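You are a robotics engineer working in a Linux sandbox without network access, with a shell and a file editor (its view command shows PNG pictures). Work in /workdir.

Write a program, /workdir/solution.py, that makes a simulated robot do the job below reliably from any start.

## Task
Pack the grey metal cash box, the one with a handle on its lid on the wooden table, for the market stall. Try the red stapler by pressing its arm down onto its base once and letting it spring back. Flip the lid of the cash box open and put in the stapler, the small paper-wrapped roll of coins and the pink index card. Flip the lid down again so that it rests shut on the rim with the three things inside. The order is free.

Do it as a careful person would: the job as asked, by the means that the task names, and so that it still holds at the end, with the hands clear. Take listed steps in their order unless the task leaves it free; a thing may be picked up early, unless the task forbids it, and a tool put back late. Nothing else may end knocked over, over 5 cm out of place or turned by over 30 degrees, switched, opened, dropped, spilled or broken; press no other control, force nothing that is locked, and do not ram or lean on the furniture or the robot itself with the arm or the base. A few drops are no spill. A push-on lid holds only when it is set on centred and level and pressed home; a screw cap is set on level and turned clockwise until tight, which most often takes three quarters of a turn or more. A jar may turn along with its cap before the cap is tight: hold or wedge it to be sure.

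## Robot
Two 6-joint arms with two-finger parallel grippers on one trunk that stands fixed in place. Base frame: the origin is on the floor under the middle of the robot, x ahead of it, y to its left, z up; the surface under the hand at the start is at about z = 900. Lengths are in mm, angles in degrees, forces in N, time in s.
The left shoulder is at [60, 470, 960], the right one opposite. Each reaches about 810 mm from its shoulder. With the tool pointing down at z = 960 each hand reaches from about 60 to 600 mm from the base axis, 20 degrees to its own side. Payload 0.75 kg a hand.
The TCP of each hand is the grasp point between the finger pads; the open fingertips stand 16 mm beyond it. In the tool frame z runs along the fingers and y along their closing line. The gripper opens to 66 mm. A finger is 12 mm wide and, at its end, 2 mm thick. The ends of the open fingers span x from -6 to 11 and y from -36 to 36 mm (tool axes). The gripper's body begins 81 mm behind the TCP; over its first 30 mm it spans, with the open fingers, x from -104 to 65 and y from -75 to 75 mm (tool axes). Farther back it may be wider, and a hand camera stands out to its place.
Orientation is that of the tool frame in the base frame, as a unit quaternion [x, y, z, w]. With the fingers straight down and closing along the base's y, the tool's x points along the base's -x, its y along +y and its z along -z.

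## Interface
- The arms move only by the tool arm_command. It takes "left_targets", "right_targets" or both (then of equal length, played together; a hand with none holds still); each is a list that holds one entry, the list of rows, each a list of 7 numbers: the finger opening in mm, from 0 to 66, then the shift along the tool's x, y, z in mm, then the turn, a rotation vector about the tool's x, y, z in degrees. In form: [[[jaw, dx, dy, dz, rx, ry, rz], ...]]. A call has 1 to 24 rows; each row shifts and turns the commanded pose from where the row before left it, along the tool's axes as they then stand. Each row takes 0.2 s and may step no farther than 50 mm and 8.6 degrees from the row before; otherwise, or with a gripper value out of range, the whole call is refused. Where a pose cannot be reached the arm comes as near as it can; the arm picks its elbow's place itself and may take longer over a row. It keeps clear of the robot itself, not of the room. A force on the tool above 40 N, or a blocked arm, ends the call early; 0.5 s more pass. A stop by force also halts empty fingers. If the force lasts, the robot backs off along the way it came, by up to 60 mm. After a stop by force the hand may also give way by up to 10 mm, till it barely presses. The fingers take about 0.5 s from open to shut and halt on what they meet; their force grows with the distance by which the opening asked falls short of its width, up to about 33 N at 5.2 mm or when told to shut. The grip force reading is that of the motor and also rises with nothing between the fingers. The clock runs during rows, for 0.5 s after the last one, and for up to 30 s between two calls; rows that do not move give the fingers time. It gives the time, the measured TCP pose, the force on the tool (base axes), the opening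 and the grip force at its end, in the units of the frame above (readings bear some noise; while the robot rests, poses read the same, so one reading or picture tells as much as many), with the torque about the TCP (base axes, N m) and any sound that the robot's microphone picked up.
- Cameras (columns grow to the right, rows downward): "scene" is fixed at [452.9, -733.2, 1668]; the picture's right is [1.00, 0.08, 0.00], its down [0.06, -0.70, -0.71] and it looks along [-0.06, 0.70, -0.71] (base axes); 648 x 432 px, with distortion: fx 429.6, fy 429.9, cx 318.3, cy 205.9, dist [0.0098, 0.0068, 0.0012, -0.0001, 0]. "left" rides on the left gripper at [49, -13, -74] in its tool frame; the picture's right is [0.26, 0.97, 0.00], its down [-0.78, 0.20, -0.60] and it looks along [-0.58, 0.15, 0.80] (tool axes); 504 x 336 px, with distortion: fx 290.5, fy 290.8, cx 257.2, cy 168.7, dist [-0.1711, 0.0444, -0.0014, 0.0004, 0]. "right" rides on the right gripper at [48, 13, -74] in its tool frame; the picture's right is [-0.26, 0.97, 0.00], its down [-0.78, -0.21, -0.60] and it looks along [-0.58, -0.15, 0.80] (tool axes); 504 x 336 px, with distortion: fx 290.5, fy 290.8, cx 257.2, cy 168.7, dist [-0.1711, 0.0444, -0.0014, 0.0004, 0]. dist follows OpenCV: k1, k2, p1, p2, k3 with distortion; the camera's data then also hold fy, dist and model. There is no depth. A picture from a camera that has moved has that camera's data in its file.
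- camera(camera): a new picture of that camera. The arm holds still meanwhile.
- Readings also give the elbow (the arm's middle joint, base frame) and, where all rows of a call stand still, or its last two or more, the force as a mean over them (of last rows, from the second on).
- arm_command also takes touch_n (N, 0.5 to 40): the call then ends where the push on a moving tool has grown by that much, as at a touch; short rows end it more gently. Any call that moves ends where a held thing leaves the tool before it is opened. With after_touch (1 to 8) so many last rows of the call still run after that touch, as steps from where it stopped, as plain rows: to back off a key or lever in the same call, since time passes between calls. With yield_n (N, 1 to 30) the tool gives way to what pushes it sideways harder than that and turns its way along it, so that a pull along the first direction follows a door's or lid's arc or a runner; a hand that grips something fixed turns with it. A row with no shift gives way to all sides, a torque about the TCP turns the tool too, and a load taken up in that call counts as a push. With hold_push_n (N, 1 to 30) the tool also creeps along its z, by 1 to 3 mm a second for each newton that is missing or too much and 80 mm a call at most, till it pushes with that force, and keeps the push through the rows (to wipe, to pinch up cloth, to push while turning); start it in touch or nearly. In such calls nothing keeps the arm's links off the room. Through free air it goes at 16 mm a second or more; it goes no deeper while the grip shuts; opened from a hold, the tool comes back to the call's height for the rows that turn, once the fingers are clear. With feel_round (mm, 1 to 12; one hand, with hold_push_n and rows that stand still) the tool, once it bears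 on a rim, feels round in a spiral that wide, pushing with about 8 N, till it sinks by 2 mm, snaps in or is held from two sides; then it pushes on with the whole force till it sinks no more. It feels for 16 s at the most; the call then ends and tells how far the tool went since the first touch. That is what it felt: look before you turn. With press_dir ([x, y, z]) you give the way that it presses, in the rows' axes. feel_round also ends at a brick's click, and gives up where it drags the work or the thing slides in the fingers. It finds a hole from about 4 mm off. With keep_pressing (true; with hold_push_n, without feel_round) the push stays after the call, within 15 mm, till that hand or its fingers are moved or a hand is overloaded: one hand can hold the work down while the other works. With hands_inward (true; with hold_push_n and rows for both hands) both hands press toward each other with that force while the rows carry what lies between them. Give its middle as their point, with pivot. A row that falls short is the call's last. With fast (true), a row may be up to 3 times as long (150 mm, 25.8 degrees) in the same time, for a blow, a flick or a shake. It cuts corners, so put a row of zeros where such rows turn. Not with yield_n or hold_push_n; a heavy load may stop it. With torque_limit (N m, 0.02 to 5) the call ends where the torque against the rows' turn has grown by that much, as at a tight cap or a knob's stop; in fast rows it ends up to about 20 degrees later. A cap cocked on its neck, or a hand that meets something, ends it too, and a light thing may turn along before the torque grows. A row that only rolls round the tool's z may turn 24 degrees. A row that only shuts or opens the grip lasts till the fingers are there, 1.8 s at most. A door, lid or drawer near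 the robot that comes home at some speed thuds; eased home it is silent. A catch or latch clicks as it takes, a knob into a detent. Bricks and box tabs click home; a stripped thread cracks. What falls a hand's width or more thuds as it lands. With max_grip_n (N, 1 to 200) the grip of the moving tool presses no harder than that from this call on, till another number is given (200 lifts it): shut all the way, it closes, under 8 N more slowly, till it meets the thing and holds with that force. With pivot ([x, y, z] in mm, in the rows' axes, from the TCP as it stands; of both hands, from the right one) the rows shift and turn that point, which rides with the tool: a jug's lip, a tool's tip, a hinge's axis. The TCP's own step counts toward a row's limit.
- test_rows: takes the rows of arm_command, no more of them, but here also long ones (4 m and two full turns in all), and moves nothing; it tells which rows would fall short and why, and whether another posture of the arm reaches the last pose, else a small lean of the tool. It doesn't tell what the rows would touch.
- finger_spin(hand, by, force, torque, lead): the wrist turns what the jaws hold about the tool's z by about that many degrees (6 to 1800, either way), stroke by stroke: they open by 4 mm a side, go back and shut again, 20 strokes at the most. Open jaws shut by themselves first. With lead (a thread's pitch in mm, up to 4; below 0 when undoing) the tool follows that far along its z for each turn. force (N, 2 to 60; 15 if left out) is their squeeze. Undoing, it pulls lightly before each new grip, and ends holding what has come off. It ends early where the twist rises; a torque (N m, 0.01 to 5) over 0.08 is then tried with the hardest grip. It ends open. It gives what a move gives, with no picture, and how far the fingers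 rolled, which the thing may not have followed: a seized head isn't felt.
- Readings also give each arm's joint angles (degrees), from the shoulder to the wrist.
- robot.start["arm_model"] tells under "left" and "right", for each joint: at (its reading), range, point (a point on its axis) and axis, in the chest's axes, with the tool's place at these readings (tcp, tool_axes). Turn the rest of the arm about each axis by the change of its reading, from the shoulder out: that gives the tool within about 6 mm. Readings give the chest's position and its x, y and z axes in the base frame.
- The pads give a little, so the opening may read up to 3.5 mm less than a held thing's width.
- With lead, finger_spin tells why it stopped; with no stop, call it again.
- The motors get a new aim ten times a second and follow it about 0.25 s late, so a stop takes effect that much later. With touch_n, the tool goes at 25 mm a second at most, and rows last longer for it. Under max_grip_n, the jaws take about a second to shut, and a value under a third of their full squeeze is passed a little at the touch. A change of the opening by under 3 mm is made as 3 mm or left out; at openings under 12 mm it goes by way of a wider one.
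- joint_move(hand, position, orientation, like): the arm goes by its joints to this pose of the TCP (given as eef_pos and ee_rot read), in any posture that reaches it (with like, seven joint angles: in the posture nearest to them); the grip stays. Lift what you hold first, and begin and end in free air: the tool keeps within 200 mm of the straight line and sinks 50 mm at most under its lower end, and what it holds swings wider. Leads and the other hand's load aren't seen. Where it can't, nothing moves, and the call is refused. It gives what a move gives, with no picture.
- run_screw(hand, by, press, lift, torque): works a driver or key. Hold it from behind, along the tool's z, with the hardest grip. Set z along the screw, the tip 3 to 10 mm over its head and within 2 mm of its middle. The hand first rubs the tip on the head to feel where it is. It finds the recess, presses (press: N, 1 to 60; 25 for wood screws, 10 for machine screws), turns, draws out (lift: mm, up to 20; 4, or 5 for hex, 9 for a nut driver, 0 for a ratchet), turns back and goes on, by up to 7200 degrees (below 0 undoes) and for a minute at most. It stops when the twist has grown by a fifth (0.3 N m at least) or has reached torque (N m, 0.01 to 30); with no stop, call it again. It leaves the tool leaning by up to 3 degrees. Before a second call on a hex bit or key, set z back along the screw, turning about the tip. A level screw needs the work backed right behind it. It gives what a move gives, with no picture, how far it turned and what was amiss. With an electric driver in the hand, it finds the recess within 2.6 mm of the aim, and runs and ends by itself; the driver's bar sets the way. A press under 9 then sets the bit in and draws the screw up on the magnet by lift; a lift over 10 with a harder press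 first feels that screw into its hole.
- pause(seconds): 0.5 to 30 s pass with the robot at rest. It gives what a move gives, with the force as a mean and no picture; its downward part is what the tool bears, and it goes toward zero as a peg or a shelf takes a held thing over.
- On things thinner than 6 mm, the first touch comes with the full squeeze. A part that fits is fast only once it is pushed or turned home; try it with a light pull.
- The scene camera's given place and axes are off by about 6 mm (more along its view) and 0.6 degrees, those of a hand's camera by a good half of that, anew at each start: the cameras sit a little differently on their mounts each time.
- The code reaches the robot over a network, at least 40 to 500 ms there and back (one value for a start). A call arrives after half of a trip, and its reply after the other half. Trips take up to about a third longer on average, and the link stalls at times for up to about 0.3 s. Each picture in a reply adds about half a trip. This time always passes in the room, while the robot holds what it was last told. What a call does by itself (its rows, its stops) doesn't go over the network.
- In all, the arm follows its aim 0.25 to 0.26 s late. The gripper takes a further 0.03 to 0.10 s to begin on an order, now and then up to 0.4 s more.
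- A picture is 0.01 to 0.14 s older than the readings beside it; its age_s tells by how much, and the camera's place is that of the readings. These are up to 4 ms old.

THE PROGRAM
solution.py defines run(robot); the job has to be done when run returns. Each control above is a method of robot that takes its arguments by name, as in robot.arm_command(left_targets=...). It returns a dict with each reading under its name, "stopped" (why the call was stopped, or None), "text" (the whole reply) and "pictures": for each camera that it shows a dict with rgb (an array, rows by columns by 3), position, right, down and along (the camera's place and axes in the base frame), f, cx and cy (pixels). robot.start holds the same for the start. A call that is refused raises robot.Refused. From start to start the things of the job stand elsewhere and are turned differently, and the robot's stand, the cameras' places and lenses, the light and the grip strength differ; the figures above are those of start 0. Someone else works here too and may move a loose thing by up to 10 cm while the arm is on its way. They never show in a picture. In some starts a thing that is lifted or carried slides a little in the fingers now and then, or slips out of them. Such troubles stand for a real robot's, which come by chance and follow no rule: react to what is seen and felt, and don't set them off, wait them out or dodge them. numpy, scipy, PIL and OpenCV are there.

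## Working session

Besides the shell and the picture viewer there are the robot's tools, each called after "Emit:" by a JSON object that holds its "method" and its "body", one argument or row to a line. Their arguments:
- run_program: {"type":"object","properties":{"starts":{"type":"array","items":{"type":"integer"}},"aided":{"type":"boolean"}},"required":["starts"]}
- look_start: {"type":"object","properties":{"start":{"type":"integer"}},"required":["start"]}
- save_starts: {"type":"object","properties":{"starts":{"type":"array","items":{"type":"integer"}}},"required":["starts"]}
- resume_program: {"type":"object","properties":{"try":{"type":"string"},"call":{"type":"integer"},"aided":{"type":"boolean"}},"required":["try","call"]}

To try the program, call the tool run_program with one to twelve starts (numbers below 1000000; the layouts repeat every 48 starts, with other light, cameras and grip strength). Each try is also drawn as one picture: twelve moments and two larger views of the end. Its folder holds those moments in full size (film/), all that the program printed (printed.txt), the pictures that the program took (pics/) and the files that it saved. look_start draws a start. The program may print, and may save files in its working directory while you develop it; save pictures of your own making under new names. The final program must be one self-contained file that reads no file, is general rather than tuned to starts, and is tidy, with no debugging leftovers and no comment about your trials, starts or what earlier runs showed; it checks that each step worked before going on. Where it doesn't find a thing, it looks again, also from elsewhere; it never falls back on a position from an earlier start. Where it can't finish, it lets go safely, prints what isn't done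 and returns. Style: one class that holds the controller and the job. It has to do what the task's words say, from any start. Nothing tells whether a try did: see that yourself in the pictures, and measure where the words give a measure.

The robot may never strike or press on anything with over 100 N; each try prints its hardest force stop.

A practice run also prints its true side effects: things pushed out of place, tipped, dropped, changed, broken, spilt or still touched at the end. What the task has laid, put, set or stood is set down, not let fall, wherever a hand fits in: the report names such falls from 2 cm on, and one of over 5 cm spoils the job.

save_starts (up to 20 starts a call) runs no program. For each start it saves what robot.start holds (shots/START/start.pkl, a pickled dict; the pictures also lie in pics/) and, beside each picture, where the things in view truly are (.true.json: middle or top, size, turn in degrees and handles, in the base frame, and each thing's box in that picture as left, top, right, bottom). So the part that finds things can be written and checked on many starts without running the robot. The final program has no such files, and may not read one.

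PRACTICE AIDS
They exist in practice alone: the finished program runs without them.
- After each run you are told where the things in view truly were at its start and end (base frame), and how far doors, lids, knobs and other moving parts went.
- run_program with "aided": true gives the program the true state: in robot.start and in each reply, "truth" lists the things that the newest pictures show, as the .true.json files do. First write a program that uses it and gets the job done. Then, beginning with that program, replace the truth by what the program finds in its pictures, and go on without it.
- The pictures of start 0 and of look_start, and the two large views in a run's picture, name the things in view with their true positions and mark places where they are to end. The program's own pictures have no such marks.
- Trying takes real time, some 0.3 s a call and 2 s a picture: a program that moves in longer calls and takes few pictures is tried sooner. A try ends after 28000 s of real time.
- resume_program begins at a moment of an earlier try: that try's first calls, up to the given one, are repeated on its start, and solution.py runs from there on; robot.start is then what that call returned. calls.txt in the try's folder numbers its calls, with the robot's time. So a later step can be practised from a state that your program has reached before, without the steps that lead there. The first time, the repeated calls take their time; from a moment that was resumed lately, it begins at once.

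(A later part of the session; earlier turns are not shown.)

```bash
cd /workdir && wc -l parts/*.py && cat parts/a_base.py parts/b_class.py
```

```text
   186 parts/a_base.py
    28 parts/b_class.py
    77 parts/c_shapes.py
    55 parts/d_kin.py
   349 parts/e_vision.py
   157 parts/f_motion.py
   140 parts/g_room.py
   281 parts/h_look.py
   228 parts/i_things.py
   117 parts/j_card.py
   237 parts/k_lid.py
    91 parts/l_job.py
  1946 total
"""Pack the cash box: try the stapler, open the lid, put the three things in and shut it.

Lengths are in mm and angles in degrees. Poses are 4 x 4 matrices, and the geometry
helpers take whole stacks of them, so that many candidate motions are rated at once.
"""
from collections import Counter
from contextlib import contextmanager
from functools import partial
from types import SimpleNamespace

import cv2
import numpy as np
from scipy.ndimage import maximum_filter
from scipy.spatial.transform import Rotation

X, Y, Z = 0, 1, 2
TABLE, BOARD = 900.0, 19.0

# The arm, as six joints: waist, shoulder, elbow, forearm roll, wrist pitch, tool roll.
UPPER_ARM, FOREARM, HAND, CRANK = 305.9, 300.0, 199.7, 11.31
JOINT_LOW = np.array([-110.0, -65, 47, -166, 16, -162])
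JOINT_HIGH = np.array([110.0, 63, 162, 166, 118, 162])
JOINT_EASE = np.array([14, 14, 21, 14, 14, 14])
JOINT_RESERVE = np.array([10, 5, 10, 6, 6, 8])
DEAD_BAND = np.array([0.12, 0.15, 0.2, 0.35, 0.35, 0.6])
FRICTION = np.array([0.15, 0.1, 0.1, 0.2, 0.25, 0.2])
LOAD_FRICTION = np.array([0, 0.1, 0.07, 0, 0, 0])
SAG = np.array([0, 0.14, 0.1, 0, 0, 0])
TIP = 16.0
OPEN = 66.0
FINGER = np.array([(x, y, z) for xs, y, z in (((-2.2, 7.8), 0, 16), ((-2.2, 7.8), 1.7, 16),
                                              ((-10.3, 12.1), 2.1, -8), ((-11, 12.8), 11.6, -8)) for x in xs])

# The things. The box's y points to its front, the stapler's x to its nose.
BOX, STAPLER, COINS, CARD, STAMP, PRESS = "cash box", "stapler", "coin roll", "index card", "stamp", "badge press"
PACKED = (CARD, COINS, STAPLER)
BOX_FLOOR = 4.0
HINGE_Y, HINGE_Z, LID_OPEN = -86.0, 54.0, 105.0
LID_BLOCKS = [((0, 0, 78), (120, 79, 4)), ((0, 82, 65), (124, 2, 11)), ((0, -82, 65), (124, 2, 11)),
              ((123, 0, 65), (2, 83, 11)), ((-123, 0, 65), (2, 83, 11)), ((0, 0, 85), (47, 5, 5))]
LID_TOP = 81.5

# The motions: jaw openings, widths of what is held, and the bounds of the values that are planned.
LIFT, BACK_OFF, AMPLE, CARD_INSIDE, CIRCLE, RECOIL = 70.0, 55.0, 15.0, 15.0, 17.0, 22.0
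MOST_TRIES = 10
GRIPS = {STAPLER: SimpleNamespace(taking=56, leaving=44, widths=(27, 40), bounds=[(-15, 15), (-42, 42), (0, 0), (0, 1)]),
         COINS: SimpleNamespace(taking=37, leaving=33, widths=(19, 29), bounds=[(-10, 10), (-38, 38), (-24, 24), (0, 1)]),
         CARD: SimpleNamespace(taking=56, leaving=13, widths=(0.6, 5))}
PINCH = [(6, 40), (-65, 65), (-70, 70), (12, 24), (0, 1), (0, 45)]
LAYING = [(-50, 50), (-32, 32), (-200, 200), (26, 45)]
FLICK = [(-42, 42), (15, 22), (-55, 55), (5, 35), (0, 1)]
PULL = [(-16, 16), (-50, 50), (18, 30), (-50, 50), (-12, 30), (0, 1)]
FLICK_MARKS = [(0, 211, 6), (0, 186, -32), (0, 167, -32), (0, 163, 125), (0, 150, 41),
               (35, 158, -3), (55, 158, -3), (75, 158, -3), (96, 158, -3)]
PULL_ANGLES = np.array([LID_OPEN, LID_OPEN, 88, 70])
LOWERING_MARKS = [(68, 160, 3), (50, 159, -1), (30, 160, -3), (15, 162, -3), (5.5, 164, -3), (4.5, 192, -3), (3, 218, 12)]


def turn(axis, degrees):
    """Rotation about a coordinate axis."""
    angle = np.radians(degrees)
    i, j = (axis + 1) % 3, (axis + 2) % 3
    pose = np.zeros(np.shape(angle) + (4, 4))
    pose[..., 3, 3] = pose[..., axis, axis] = 1
    pose[..., i, i] = pose[..., j, j] = np.cos(angle)
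    pose[..., j, i] = np.sin(angle)
    pose[..., i, j] = -np.sin(angle)
    return pose


def shift(x=0.0, y=0.0, z=0.0):
    """Translation."""
    pose = np.zeros(np.broadcast(x, y, z).shape + (4, 4)) + np.eye(4)
    pose[..., X, 3], pose[..., Y, 3], pose[..., Z, 3] = x, y, z
    return pose


def motion(step):
    """Pose of a step given as a translation followed by a rotation vector."""
    step = np.asarray(step, float)
    pose = shift(step[..., 0], step[..., 1], step[..., 2])
    pose[..., :3, :3] = Rotation.from_rotvec(np.radians(step[..., 3:])).as_matrix()
    return pose


def step_between(first, second):
    """The step, in the axes of the first pose, that leads to the second."""
    change = inverse(first) @ second
    return np.r_[change[:3, 3], np.degrees(Rotation.from_matrix(change[:3, :3]).as_rotvec())]


def inverse(pose):
    result = np.zeros_like(pose)
    result[..., :3, :3] = np.swapaxes(pose[..., :3, :3], -1, -2)
    result[..., :3, 3:] = -result[..., :3, :3] @ pose[..., :3, 3:]
    result[..., 3, 3] = 1
    return result


def apply(pose, points):
    return points @ np.swapaxes(pose[..., :3, :3], -1, -2) + pose[..., None, :3, 3]


def aimed(azimuth, tilt, roll):
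    """Tool orientation: tilted from straight down toward an azimuth, then rolled."""
    return turn(Z, azimuth) @ turn(Y, 180 - tilt) @ turn(Z, roll)


def lying(x, y, yaw, height=0.0):
    """Pose of a thing that lies on the table."""
    return shift(x, y, TABLE + height) @ turn(Z, yaw)


def place_in(pose):
    """The x, y and yaw of a pose."""
    return np.array([pose[X, 3], pose[Y, 3], bearing(pose[Y, X], pose[X, X])])


def downward(pitch, roll, flip):
    """Tool orientation near straight down, closing along y, and turned end for end where flip is over a half."""
    return turn(X, roll) @ turn(Y, 180 + pitch) @ turn(Z, 180 * np.round(flip))


def sidelong(azimuth, dip, flip):
    """Tool orientation that dips below the level, with one finger over the other."""
    return aimed(azimuth, 90 - dip, 180 * np.round(flip) - 90)


def tips(back=0.0, aside=0.0):
    """The TCP as seen from between the fingertips, drawn back and moved along the closing line."""
    return shift(-2.8, aside, -TIP - back)


def stacked(*poses):
    return np.stack(np.broadcast_arrays(*poses), -3)


def columns(*values):
    """Trial values, made ready to be combined with the marks of a motion."""
    return [np.asarray(value)[..., None] for value in values]


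def hinged(angle):
    """Turns points of the box's frame along with its lid."""
    return shift(0, HINGE_Y, HINGE_Z) @ turn(X, angle) @ shift(0, -HINGE_Y, -HINGE_Z)


def wrapped(degrees, period=360):
    return (degrees + period / 2) % period - period / 2


def bearing(y, x):
    return np.degrees(np.arctan2(y, x))


def rounded_outline(half_x, half_y, z, radius=8.0):
    """Corner points of a level rectangle with rounded corners."""
    angles = np.radians(np.arange(4)[:, None] * 90 + [0, 45, 90])
    x = np.array([[1], [-1], [-1], [1]]) * (half_x - radius) + radius * np.cos(angles)
    y = np.array([[1], [1], [-1], [-1]]) * (half_y - radius) + radius * np.sin(angles)
    return np.stack([x.ravel(), y.ravel(), np.full(12, float(z))], -1)


def border_probes(half_x, half_y, z, gap, spacing):
    """Probes (x, y, z, weight) just inside and just outside a level rectangle."""
    probes = []
    for sign in (1, -1):
        for offset, weight in ((-gap, 1), (gap, -1)):
            for x in np.linspace(gap - half_x, half_x - gap, int(2 * half_x / spacing) + 2)[1:-1]:
                probes.append((x, sign * (half_y + offset), z, weight))
            for y in np.linspace(gap - half_y, half_y - gap, int(2 * half_y / spacing) + 2)[1:-1]:
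                probes.append((sign * (half_x + offset), y, z, weight))
    return probes


def line_probes(half_x, half_y, z):
    """Probes (x, y, z, weight) on a level rectangle: 1 where it runs along x, -1 where along y."""
    xs, ys = (np.linspace(-half, half, int(half / 6) + 2)[1:-1] for half in (half_x, half_y))
    return [probe for sign in (1, -1)
            for probe in [(x, sign * half_y, z, 1) for x in xs] + [(sign * half_x, y, z, -1) for y in ys]]


class Setback(Exception):
    """A step did not work out; the reason is its message."""


class CashBoxPacker:
    """Controls the two arms, one at a time, and does the job with them."""

    def __init__(self, robot):
        self.robot = robot
        self.random = np.random.default_rng(0)
        self.things = self.build_things()
        self.arms = {name: SimpleNamespace(name=name, shoulder=np.array([60.0, y, 960.0]), jaw=OPEN, load=None,
                                           heading=np.ones(6), bias=np.zeros((2, 6)))
                     for name, y in (("left", 470), ("right", -470))}
        self.wood = {}
        self.heard = ""
        self.pressed = False
        self.packed = {}
        self.lid = 0.0
        self.latched = True
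        self.stroke = 119
        self.box_home = np.zeros(3)
        self.swept = []
        self.edge = None
        self.left_end, self.right_end = 170.0, -440.0
        self.tray_side = -1200.0
        self.start_estimate()
        self.note(robot.start)
        for arm in self.arms.values():
            arm.home = arm.read
            arm.sight = self.make_view(arm.name, robot.start["pictures"][arm.name])
```

```bash
cd /workdir && cat parts/k_lid.py parts/l_job.py
```

```text
    # ------------------------------------------------------------ box and lid
    # The lid's catch may hold more than the box weighs, so the lid is flicked up by its lip,
    # against the box's inertia. A box whose lip is out of reach is turned for the time being.

    def clear_of_tray(self, x, y, yaw):
        """The pose of the box at a place, moved aside as far as turning it there takes."""
        extent = 125 * abs(np.sin(np.radians(yaw))) + 84 * abs(np.cos(np.radians(yaw)))
        return lying(x, np.minimum(y, self.tray_side - extent - CIRCLE - 3), yaw)

    def spin_toward(self, goal):
        """How far to turn the box on its way to a place. A slight turn is left out."""
        spin = wrapped(goal[2] - self.place_of(BOX)[2])
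        return spin * (abs(spin) > 6)

    def turning_poses(self, goal, shares, ahead, aside):
        """Poses of the box as it turns toward a place. It does so close to the nearer end of its way."""
        start, spin = self.place_of(BOX), self.spin_toward(goal)
        (x, y, _), (ahead, aside) = start if start[X] < goal[X] else goal, columns(ahead, aside)
        return (self.clear_of_tray if spin else lying)(x + ahead, y + aside, start[2] + shares * spin)

    @staticmethod
    def handle_poses(boxes, backs, along, pitch, roll, flip):
        """Tool poses at the handle, for poses of the box and distances of the fingertips from the lid."""
        along, pitch, roll, flip = columns(along, pitch, roll, flip)
        height = LID_TOP + 5 * abs(np.sin(np.radians(pitch)))
        return boxes @ shift(along, 0, height) @ downward(pitch, roll, flip) @ tips(np.array(backs))

    def plan_slide(self, goal, without):
        blocks, turned = self.blocks(0, [BOX, *without]), bool(self.spin_toward(goal))
        things = [block for block in blocks if block[0] in (STAPLER, COINS) or block[0] == STAMP and turned]

        def recipe(arm, along, pitch, roll, flip, ahead, aside):
            turning = self.turning_poses(goal, np.linspace(0, 1, 5), ahead, aside)
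            boxes = stacked(*[self.pose_of(BOX)] * 2, *np.moveaxis(turning, 1, 0), *[lying(*goal)] * 2)
            poses = self.handle_poses(boxes, [30] + [0] * 7 + [30], along, pitch, roll, flip)
            slacks = self.slacks(arm, poses, 26, blocks) + [self.thing_slack(BOX, turning, things, turned * (CIRCLE - 4)),
                                                            (turning[:, 0, X, 3] - self.edge - 75) / AMPLE]
            return slacks, np.square([along / 30, pitch / 80, roll / 14, ahead / 45, aside / 45]).sum(0)

        offsets = turned * np.array([(-70, 0), (-40, 40)])
        return self.plans(recipe, [(-18, 18), (-62, 62), (-20, 20), (0, 1), *offsets])

    def slide_box(self, goal):
        """Bring the shut box to a place by its handle. The pinch can turn it only while it slides, so it circles."""
        plan = self.clear_way(partial(self.plan_slide, goal), "the cash box cannot be turned")
        arm = plan.arm
        poses = self.prepare(arm, BOX, lambda: self.handle_poses(self.pose_of(BOX), [28, 0], *plan.values[:4]))
        self.set_jaw(arm, 26)
        self.sink(arm, poses[1], 11, 3)
        self.grip(arm, "handle", (5, 12))
        grasp = inverse(self.pose_of(BOX)) @ self.tool(arm)
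        spin = self.spin_toward(goal)
        count = int(abs(spin) / 1.4) + 1
        rows = np.arange(count + 9)
        radius = CIRCLE * np.clip(np.minimum(rows, rows[-1] - rows) / 3, 0, 1)
        angle = np.radians(60 * rows) * np.sign(spin)
        circles = shift(radius * np.cos(angle), radius * np.sin(angle), 3)
        way = circles @ self.turning_poses(goal, np.minimum(rows / count, 1), *plan.values[4:]) @ grasp
        end = shift(z=3) @ lying(goal[X], goal[Y], self.place_of(BOX)[2] + spin) @ grasp
        try:
            if spin:
                self.glide(arm, way[0], 10, False)
                self.drive(arm, self.joints_for(arm, way), False)
            self.glide(arm, end, 10, False)
            self.glide(arm, shift(*(end - self.tool(arm))[:2, 3]) @ end, free=False)
        finally:
            self.believe(BOX, place_in(self.tool(arm) @ inverse(grasp)), 12)
        self.set_jaw(arm, 26)
        self.back_off(arm)
        self.find(arm, BOX)

    @staticmethod
    def rim_poses(box, marks, along, azimuth, dip, high_azimuth, high_dip, flip):
        """Tool poses with the lower fingertip at marks: a lid angle, a radius and a height over the lid's rim."""
        along, azimuth, dip, high_azimuth, high_dip, flip = columns(along, azimuth, dip, high_azimuth, high_dip, flip)
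        angle, radius, height = np.transpose(marks)
        share = np.clip((angle - 10) / 60, 0, 1)
        point = hinged(angle) @ shift(along, HINGE_Y + radius, HINGE_Z + height) @ turn(X, -angle)
        leaning = sidelong(azimuth + share * (high_azimuth - azimuth) - 90, dip + share * (high_dip - dip), flip)
        return box @ point @ leaning @ tips(0, (2 * np.round(flip) - 1) * OPEN / 2)

    def lid_slacks(self, arm, box, poses, angles, without):
        """Slacks of tool poses at the box, with its lid at as many angles. The fingers may touch both."""
        slacks = self.slacks(arm, poses, OPEN, self.blocks(0, [BOX, *without]), touch={"table": 40, "tray": 12})
        balls = self.hand_balls(OPEN)
        balls = balls[TIP - balls[:, Z] > 60]
        for part, middle, half in ((box, 27, (125, 84, 27)), (box @ hinged(angles), 67, (125, 87, 15))):
            room = self.distances(apply(inverse(part) @ poses, balls[:, :3]), shift(z=middle), half) - balls[:, 3]
            slacks.append((room.min((-2, -1)) - 3) / 10)
        return slacks

    def flick_poses(self, box, azimuth, *values):
        poses = self.rim_poses(box, FLICK_MARKS, np.where(azimuth < 0, 21, -21), azimuth, *values)
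        return np.concatenate([poses, poses[..., -1:, :, :] @ shift(z=-BACK_OFF)], -3)

    def flick_recipe(self, box, without, arm, azimuth, dip, high_azimuth, *values):
        angles = np.r_[np.array(FLICK_MARKS)[:, 0].clip(0, 90), LID_OPEN]
        poses = self.flick_poses(box, azimuth, dip, high_azimuth, *values)
        dislike = (azimuth / 35) ** 2 + ((dip - 15) / 20) ** 2 + (high_azimuth / 90) ** 2
        return self.lid_slacks(arm, box, poses, angles, without), dislike

    def plan_flick(self, without):
        return self.plans(partial(self.flick_recipe, self.pose_of(BOX), without), FLICK)

    def plan_stand(self, leeway):
        """Plans for a place of the box, within some leeway, where an arm can both open and shut it."""
        place, loose = self.place_of(BOX), self.loose()
        blocks = [block for block in self.blocks(0) if block[0] in (STAMP, PRESS)]

        def recipe(arm, x, y, yaw, *values):
            box = (self.clear_of_tray if leeway else lying)(x, y, yaw)[:, None]
            opening, dislike = self.flick_recipe(box, loose, arm, *values[:5])
            shutting, more = self.pull_recipe(box, loose, arm, *values[5:])
            inside = apply(box[:, 0], self.things[BOX].parts[0])[..., X].min(-1) - self.edge
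            turning = self.clear_of_tray(x[:, None], y[:, None], np.linspace(place[2], yaw, 4).T)
            room = [self.thing_slack(BOX, turning, blocks, CIRCLE), inside / AMPLE] if leeway else []
            change = np.square((np.c_[x, y, yaw] - place) / [110, 90, 70]).sum(1)
            return opening + shutting + room, dislike + more + change

        bounds = place[:, None] + leeway * np.array([(-150, 30), (-80, 60), (-85, 85)])
        return self.plans(recipe, bounds.tolist() + FLICK + PULL)

    def make_room(self):
        """Move what would be in the way or out of reach later, and the box if its lid cannot well be worked."""
        stand, swept, cost = self.place_of(BOX), [], self.least_cost(self.plan_stand(0))
        plans = self.plan_stand(1) if cost > 2.8 else []
        if moving := self.least_cost(plans) < cost - 2:
            stand = place_in(self.clear_of_tray(*self.best(plans).values[:3]))
            swept += self.easiest(partial(self.plan_slide, stand), "the cash box cannot be turned").swept
        with self.supposing(stand):
            swept += self.easiest(self.plan_flick, "the lid is out of reach").swept
            unfit = [name for name in self.loose() if name in self.in_the_way(swept) or not self.plan_packing(name)]
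        for name in unfit:
            self.set_aside(name, swept, stand)
        if moving:
            self.slide_box(stand)

    def seam_shows(self, view):
        """Whether the line under the shut lid runs where it should, as far as a picture takes it in."""
        _, colour, _, pixels, normals = self.seam_samples(view, inverse(self.camera_pose(view)) @ self.pose_of(BOX))
        return len(pixels) < 4 or self.find_edges(view, BOX, colour, pixels, normals, np.full(len(pixels), 14.0))[1].mean() > 0.3

    def flick(self, arm, rest):
        """One quick stroke up and back to a resting pose. Its first row takes up the shoulder's friction."""
        axes = self.pose_of(BOX)[:3, :3]
        offset = axes.T @ (rest - self.tool_at(arm, arm.goal))[:3, 3]
        marks = [(0, 0, 15), (0, -4, 15 + self.stroke), offset, offset]
        self.send(arm, [shift(*axes @ mark) @ arm.command for mark in marks], fast=True)
        arm.goal = self.true_joints(arm)
        if np.linalg.norm((arm.command - arm.measured)[:3, 3]) > 45:
            self.anchor(arm)
        self.believe(BOX, place_in(self.pose_of(BOX) @ shift(y=-6)), 4)

    def open_lid(self):
        self.make_room()
        plan = self.clear_way(self.plan_flick, "the lid is out of reach")
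        arm = plan.arm

        def poses():
            return self.flick_poses(self.pose_of(BOX), *plan.values)

        self.prepare(arm, BOX, poses)
        self.glide(arm, poses()[1])
        self.settle(arm)
        self.glide(arm, poses()[2], 4, False)
        if not self.seam_shows(self.picture(arm.name)):
            raise Setback("the lid's lip is not where it was")
        self.heard = ""
        self.flick(arm, poses()[4])
        if "click" not in self.heard:
            self.lid = LID_OPEN
            self.glide(arm, poses()[5:-1], 14, False)
            self.glide(arm, poses()[-1], free=False)
            self.inspect(arm)
        if not self.lid:
            self.stroke = np.clip(self.stroke + (-18 if "click" in self.heard else 30), 70, 149)
            raise Setback("the lid fell shut again" if "click" in self.heard else "the lid did not come up")

    def pull_poses(self, box, along, azimuth, dip, top_azimuth, top_dip, flip):
        """Tool poses that pinch the open lid's front wall, pull it over and lower it on the lower finger."""
        angles = PULL_ANGLES
        wide, azimuths, dips, flips = columns(along, top_azimuth, top_dip, flip)
        point = hinged(angles) @ shift(wide, HINGE_Y + 172, HINGE_Z + 14) @ turn(X, 0.65 * (angles - LID_OPEN) - angles)
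        pulls = box @ point @ sidelong(azimuths - 90, dips, flips) @ tips(np.array([BACK_OFF, 0, 0, 0]))
        lowering = self.rim_poses(box, LOWERING_MARKS, along, azimuth, dip, top_azimuth, 12, flip)
        return np.concatenate([pulls, lowering], -3)

    def pull_recipe(self, box, without, arm, along, azimuth, dip, top_azimuth, top_dip, flip):
        angles = np.r_[PULL_ANGLES, np.array(LOWERING_MARKS)[:, 0]]
        poses = self.pull_poses(box, along, azimuth, dip, top_azimuth, top_dip, flip)
        dislike = np.square([azimuth / 70, top_azimuth / 60, (top_dip - 15) / 40, (along + azimuth / 3) / 20]).sum(0)
        return self.lid_slacks(arm, box, poses, angles, without), dislike

    def shut_lid(self):
        plans = self.plans(partial(self.pull_recipe, self.pose_of(BOX), ()), PULL)
        plan = self.best(plans, "the open lid is out of reach")
        arm = plan.arm
        poses = self.prepare(arm, BOX, lambda: self.pull_poses(self.pose_of(BOX), *plan.values))
        self.set_jaw(arm, 44)
        self.glide(arm, poses[1] @ shift(z=-25))
        self.settle(arm)
        self.glide(arm, poses[1], 8)
        self.grip(arm, "lid", (2, 20))
        self.lid, self.heard = 0.0, ""
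        self.glide(arm, poses[2:4], 12, False)
        arm.jaw = OPEN
        self.glide(arm, poses[4], 5, False)
        self.glide(arm, poses[5:-3], 14)
        self.glide(arm, poses[-3], 6)
        self.glide(arm, poses[-2], 7, False)
        self.glide(arm, poses[-1], free=False)
        self.latched = "click" in self.heard
        self.inspect(arm)
        if self.lid:
            raise Setback("the lid is still open")

    def press_home(self):
        """Press the lid down where its catch was not heard to take."""
        def poses(x, *leaning):
            return self.pose_of(BOX) @ shift(*columns(x), 50, [LID_TOP + 30, LID_TOP]) @ aimed(*columns(*leaning)) @ tips()

        def recipe(arm, x, azimuth, tilt, roll):
            return self.slacks(arm, poses(x, azimuth, tilt, roll), 0, self.blocks(0), touch={"lid": 30}), (tilt / 45) ** 2

        plan = self.best(self.plans(recipe, [(-90, 90), (-180, 180), (0, 55), (-200, 200)]), "the lid is out of reach")
        over, on = self.prepare(plan.arm, BOX, partial(poses, *plan.values))
        self.set_jaw(plan.arm, 0)
        self.sink(plan.arm, on, 26, 14)
        self.latched = (self.tool(plan.arm) - on)[Z, 3] < 6
        self.glide(plan.arm, over, free=False)
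        if not self.latched:
            raise Setback("the lid does not rest on the rim")

    def box_is_home(self):
        x, y, yaw = self.place_of(BOX) - self.box_home
        return np.hypot(x, y) < 30 and abs(wrapped(yaw)) < 16

    # -------------------------------------------------------------------- job

    def steps_left(self):
        """What is still to do, in order: a description and the method that does it."""
        steps = [] if self.pressed else [("try the stapler", self.try_stapler)]
        if not self.lid and len(self.packed) < len(PACKED):
            steps.append(("open the lid", self.open_lid))
        steps += [(f"put the {name} in", partial(self.pack, name)) for name in PACKED if name not in self.packed]
        if self.lid:
            steps.append(("shut the lid", self.shut_lid))
        elif not self.latched:
            steps.append(("press the lid home", self.press_home))
        if not self.box_is_home():
            steps.append(("put the cash box back in its place", partial(self.slide_box, self.box_home)))
        return steps

    def pack(self, name):
        if not self.lid:
            raise Setback("the lid is shut")
        if not self.things[name].found:
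            self.rediscover(name)
        if not self.lies_in_box(name):
            self.pack_card() if name == CARD else self.pack_thing(name)
        if not self.observe(self.inspect(), name):
            self.rediscover(name)
        if not self.lies_in_box(name):
            raise Setback(f"the {name} does not lie in the box")
        self.packed[name] = shift(z=BOX_FLOOR) @ inverse(self.pose_of(BOX)) @ self.pose_of(name)
        self.things[name].found = False

    def lies_in_box(self, name):
        middle = (inverse(self.pose_of(BOX)) @ self.pose_of(name))[:2, 3]
        return (abs(middle) < [112, 71]).all()

    def put_back(self, arm):
        self.put(arm, self.plan_laying_back(arm) if arm.load == CARD else arm.taken)

    def lower_load(self, arm):
        tool = self.tool(arm)
        self.sink(arm, shift(z=(arm.taken - tool)[Z, 3]) @ tool, 8)

    def recover(self):
        """Get the hands empty and clear after a setback, and see how the box stands."""
        for arm in self.arms.values():
            arm.bias[:] = 0
            for unload in (self.put_back, self.lower_load):
                if arm.load and self.holds(arm):
                    self.attempt(partial(unload, arm))
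            if arm.load:
                self.let_go(arm)
            if abs(arm.read - arm.home).max() > 8:
                self.set_jaw(arm, max(arm.jaw, min(arm.width + 16, OPEN)))
                self.back_off(arm)
        if self.things[BOX].found and self.edge:
            self.inspect()

    def attempt(self, action):
        """Tells what went wrong with an action, if anything."""
        try:
            action()
        except (Setback, self.robot.Refused) as setback:
            return str(setback)
        return None

    def park(self):
        for arm in self.arms.values():
            self.travel(arm, arm.home)

    def work(self):
        for arm in self.arms.values():
            self.anchor(arm)
        if all(self.attempt(self.survey) for _ in range(3)):
            self.attempt(self.park)
            print("Nothing is done: the cash box or the table's edge was not found.")
            return
        tries = Counter()
        while steps := [step for step in self.steps_left() if tries[step[0]] < MOST_TRIES]:
            description, action = steps[0]
            tries[description] += 1
            if reason := self.attempt(action):
                print(f"Could not yet {description}: {reason}.")
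                self.attempt(self.recover)
        if self.attempt(self.park):
            self.attempt(self.recover)
        for description, _ in self.steps_left():
            print(f"Not done: {description}.")


def run(robot):
    CashBoxPacker(robot).work()
```

```bash
cd /workdir && cat parts/f_motion.py parts/d_kin.py
```

```text
    # ---------------------------------------------------------------- moving
    # Goals are true joint angles. The commands add the joints' estimated errors, their
    # friction and sag, and a bias that is learned from where the arm comes to rest.

    def note(self, reply):
        self.heard += str(reply.get("heard", ""))
        for arm in self.arms.values():
            arm.measured = shift(*reply[arm.name + "_eef_pos"])
            arm.measured[:3, :3] = Rotation.from_quat(reply[arm.name + "_ee_rot"]).as_matrix()
            arm.read = self.joints_for(arm, arm.measured)
            arm.width = reply[arm.name + "_grip_width"]

    def true_joints(self, arm):
        return arm.read + self.joint_errors(arm, self.weight_torques(arm, arm.read), self.state)

    def tool(self, arm):
        return self.tool_at(arm, self.true_joints(arm))

    def anchor(self, arm):
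        """Make the commanded pose, which all rows start from, a known one."""
        arm.command = arm.measured
        self.note(self.robot.joint_move(hand=arm.name, position=arm.command[:3, 3].tolist(),
                                        orientation=Rotation.from_matrix(arm.command[:3, :3]).as_quat().tolist()))
        arm.goal = self.true_joints(arm)

    def send(self, arm, poses, fast=False):
        """Command tool poses, in rows of an allowed length."""
        rows = []
        for pose in poses:
            step = step_between(arm.command, pose)
            length = max(np.linalg.norm(step[:3]) / 49.9, np.linalg.norm(step[3:]) / 8.3) / (3 if fast else 1)
            for left in range(int(length) + 1, 0, -1):
                step = step_between(arm.command, pose) / left
                rows.append([float(arm.jaw)] + step.tolist())
                arm.command = arm.command @ motion(step)
        for first in range(0, len(rows), 24):
            reply = self.robot.arm_command(**{arm.name + "_targets": [rows[first:first + 24]]}, fast=fast)
            self.note(reply)
            if reply["stopped"]:
                arm.command, arm.goal = arm.measured, self.true_joints(arm)
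                if "measured" not in reply["stopped"]:
                    self.anchor(arm)
                raise Setback(reply["stopped"])

    def drive(self, arm, path, free=True):
        """Go through joint positions. In touch with something (not free), the misses teach nothing."""
        reference = self.true_joints(arm) if free else arm.goal
        commands = []
        for joints in path:
            moving = abs(joints - reference) > DEAD_BAND
            arm.heading = np.where(moving, np.sign(joints - reference), arm.heading)
            reference = np.where(moving | ((joints - reference) * arm.heading > 0), joints, reference)
            torques = self.weight_torques(arm, joints)
            lag = (SAG * torques - (FRICTION + LOAD_FRICTION * abs(torques)) * arm.heading
                   + np.where(arm.heading > 0, *arm.bias))
            commands.append(self.tool_at(arm, joints - self.joint_errors(arm, torques, self.state) - lag))
        self.send(arm, commands)
        arm.goal = path[-1]
        if free:
            miss = np.clip(self.true_joints(arm) - arm.goal, -0.9, 0.9)
            arm.bias += np.where(miss * arm.heading < 0, 0.8, 0.4) * miss * [arm.heading > 0, arm.heading < 0]

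    @staticmethod
    def eased(count):
        """Shares of a move's way, with short last steps."""
        return np.r_[np.arange(1, count), count - 0.5, count - 0.2, count] / count

    def glide(self, arm, poses, pace=20.0, free=True):
        """Go through one or more tool poses on straight lines, by about pace mm a row."""
        poses, last, way = np.reshape(poses, (-1, 4, 4)), self.tool_at(arm, arm.goal), []
        for number, pose in enumerate(poses, 1):
            step = step_between(last, pose)
            count = int(max(np.linalg.norm(step[:3]) / pace, np.linalg.norm(step[3:]) / 5)) + 1
            shares = self.eased(count) if number == len(poses) else np.arange(1, count + 1) / count
            way.extend(last @ motion(shares[:, None] * step))
            last = pose
        path = self.joints_for(arm, np.array(way))
        if ((path < JOINT_LOW - JOINT_RESERVE) | (path > JOINT_HIGH + JOINT_RESERVE)).any():
            raise Setback("the way is out of reach")
        self.drive(arm, path, free)

    def settle(self, arm):
        """Correct what is left between the goal and where the tool rests."""
        for _ in range(3):
            miss = np.linalg.norm((self.tool(arm) - self.tool_at(arm, arm.goal))[:3, 3])
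            if miss > 12:
                raise Setback("the hand has met something")
            if miss > 1.5:
                self.drive(arm, [arm.goal] * 2)

    def sink(self, arm, pose, most, lag=3.5):
        """Lower the tool to a pose and on, in short steps, till something holds it up by a lag. Tells if so."""
        self.glide(arm, shift(z=14) @ pose, 12)
        self.settle(arm)
        self.glide(arm, shift(z=1) @ pose, 4, False)
        for depth in range(2, most + 1, 3):
            before = (self.tool(arm) - pose)[Z, 3]
            self.glide(arm, shift(z=-depth) @ pose, free=False)
            height = (self.tool(arm) - pose)[Z, 3]
            if height + depth > lag and before - height < 1.5:
                return True
        return False

    def set_jaw(self, arm, opening):
        if opening != arm.jaw:
            arm.jaw = opening
            self.send(arm, [arm.command] * 2)

    def grip(self, arm, name, widths):
        self.set_jaw(arm, 0)
        if not widths[0] <= arm.width <= widths[1]:
            raise Setback(f"the fingers missed the {name}")

    def back_off(self, arm):
        """Draw the tool back along its fingers, or straight up where the arm cannot do that."""
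        tool = self.tool(arm)
        if self.attempt(partial(self.glide, arm, tool @ shift(z=-40), free=False)):
            self.glide(arm, shift(z=40) @ tool, free=False)

    def travel(self, arm, target):
        """Go to joint angles through free air, by a detour where the straight way is not clear."""
        start = self.true_joints(arm)
        jaw = max(arm.jaw, arm.width)
        shares = np.linspace(0, 1, 13)[:, None]

        def gaps(paths):
            return self.gaps(arm, paths, jaw, self.blocks(self.lid), load=self.load_balls(arm))

        ends = gaps(np.array([start, target]))
        wanted = np.minimum(ends[0] + 120 * shares[:, 0], ends[1] + 120 * (1 - shares[:, 0])).clip(None, 15) - 3

        def bent(shares, *bulge):
            bulge = np.stack(bulge, -1)[..., None, :]
            return (start + shares * (target - start) + bulge[..., :6] * np.sin(np.pi * shares)
                    + bulge[..., 6:] * np.sin(2 * np.pi * shares))

        def recipe(*bulge):
            paths = bent(shares, *bulge)
            inside = np.minimum(paths - JOINT_LOW, JOINT_HIGH - paths) + JOINT_RESERVE
            return [inside / 2, (gaps(paths) - wanted) / 3], np.square(bulge).sum(0) / 1000

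        bulge = np.zeros(12)
        if (gaps(bent(shares, *bulge)) < wanted).any():
            bulge = self.best([self.optimise(recipe, [(-45, 45)] * 6 + [(-20, 20)] * 6, 300)], "no clear way").values
        tools = self.tool_at(arm, bent(shares, *bulge))
        steps = np.array([step_between(*pair) for pair in zip(tools, tools[1:])])
        rows = np.maximum(np.linalg.norm(steps[:, :3], axis=1) / 36, np.linalg.norm(steps[:, 3:], axis=1) / 7)
        rows = np.r_[0, np.cumsum(rows + 1e-6)]
        marks = np.interp(self.eased(int(rows[-1]) + 1) * rows[-1], rows, shares[:, 0])
        self.drive(arm, bent(marks[:, None], *bulge))

    def take_turn(self, arm):
        """Park the other arm, so that this one has the table to itself."""
        for other in self.arms.values():
            if other is not arm and abs(other.read - other.home).max() > 8:
                self.travel(other, other.home)

    # ------------------------------------------------------------ kinematics

    @staticmethod
    def links(arm, joints):
        """Frames at the shoulder, the elbow, the wrist (before and after its pitch) and the TCP."""
        waist, shoulder, elbow, roll, pitch, spin = np.moveaxis(joints, -1, 0)
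        upper = shift(*arm.shoulder) @ turn(Z, waist) @ turn(Y, shoulder + CRANK)
        fore = upper @ shift(z=UPPER_ARM) @ turn(Y, elbow - CRANK)
        wrist = fore @ shift(z=FOREARM) @ turn(Z, roll)
        hand = wrist @ turn(Y, pitch)
        return upper, fore, wrist, hand, hand @ shift(z=HAND) @ turn(Z, spin)

    def tool_at(self, arm, joints):
        return self.links(arm, joints)[-1]

    @staticmethod
    def joints_for(arm, pose):
        """Joint angles for a tool pose. Out of reach, the elbow's angle sinks below its range."""
        wrist = pose[..., :3, 3] - HAND * pose[..., :3, Z] - arm.shoulder
        waist = bearing(wrist[..., Y], wrist[..., X])
        distance = np.linalg.norm(wrist, axis=-1)
        cosine = (distance ** 2 - UPPER_ARM ** 2 - FOREARM ** 2) / (2 * UPPER_ARM * FOREARM)
        bend = np.arccos(np.clip(cosine, -1, 1))
        rise = (bearing(np.hypot(wrist[..., X], wrist[..., Y]), wrist[..., Z])
                - bearing(FOREARM * np.sin(bend), UPPER_ARM + FOREARM * np.cos(bend)))
        bend = np.degrees(bend)
        rest = turn(Y, -rise - bend) @ turn(Z, -waist) @ pose
        beyond = np.maximum(distance - UPPER_ARM - FOREARM, 0)
        return np.stack([waist, rise - CRANK, bend + CRANK - beyond / 2, bearing(rest[..., Y, Z], rest[..., X, Z]),
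                         np.degrees(np.arccos(np.clip(rest[..., Z, Z], -1, 1))),
                         bearing(rest[..., Z, Y], -rest[..., Z, X])], -1)

    def weight_torques(self, arm, joints):
        """Rough torque (N m) of the arm's own weight about each joint."""
        upper, fore, wrist, hand, _ = self.links(arm, joints)
        masses = np.array([0.8, 0.8, 0.25, 0.8])
        centres = np.array([(frame @ shift(z=z))[:3, 3]
                            for frame, z in ((upper, UPPER_ARM / 2), (fore, FOREARM / 2), (wrist, 0), (hand, 85))])
        torques = np.zeros(6)
        for joint, (frame, axis) in enumerate(((upper, Y), (fore, Y), (wrist, Z), (wrist, Y))):
            moment = masses[joint:] @ np.cross(centres[joint:] - frame[:3, 3], [0, 0, -9.81e-3])
            torques[joint + 1] = moment @ frame[:3, axis]
        return torques

    def joint_errors(self, arm, torques, state):
        """How far the joints truly stand from their readings: an offset and a sag under weight."""
        return state[..., self.slots[arm.name, "offset"]] + state[..., self.slots[arm.name, "sag"]] * torques

    def arm_balls(self, arm, joints, balls):
        """Centres and radii of the hand's balls and of some along the forearm."""
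        _, fore, _, _, tool = self.links(arm, joints)
        along = np.array([(0, 0, z) for z in np.linspace(0, FOREARM, 7)[:-1]])
        centres = np.concatenate([apply(tool, balls[:, :3]), apply(fore, along)], -2)
        return centres, np.r_[balls[:, 3], np.full(len(along), 48.0)]
```

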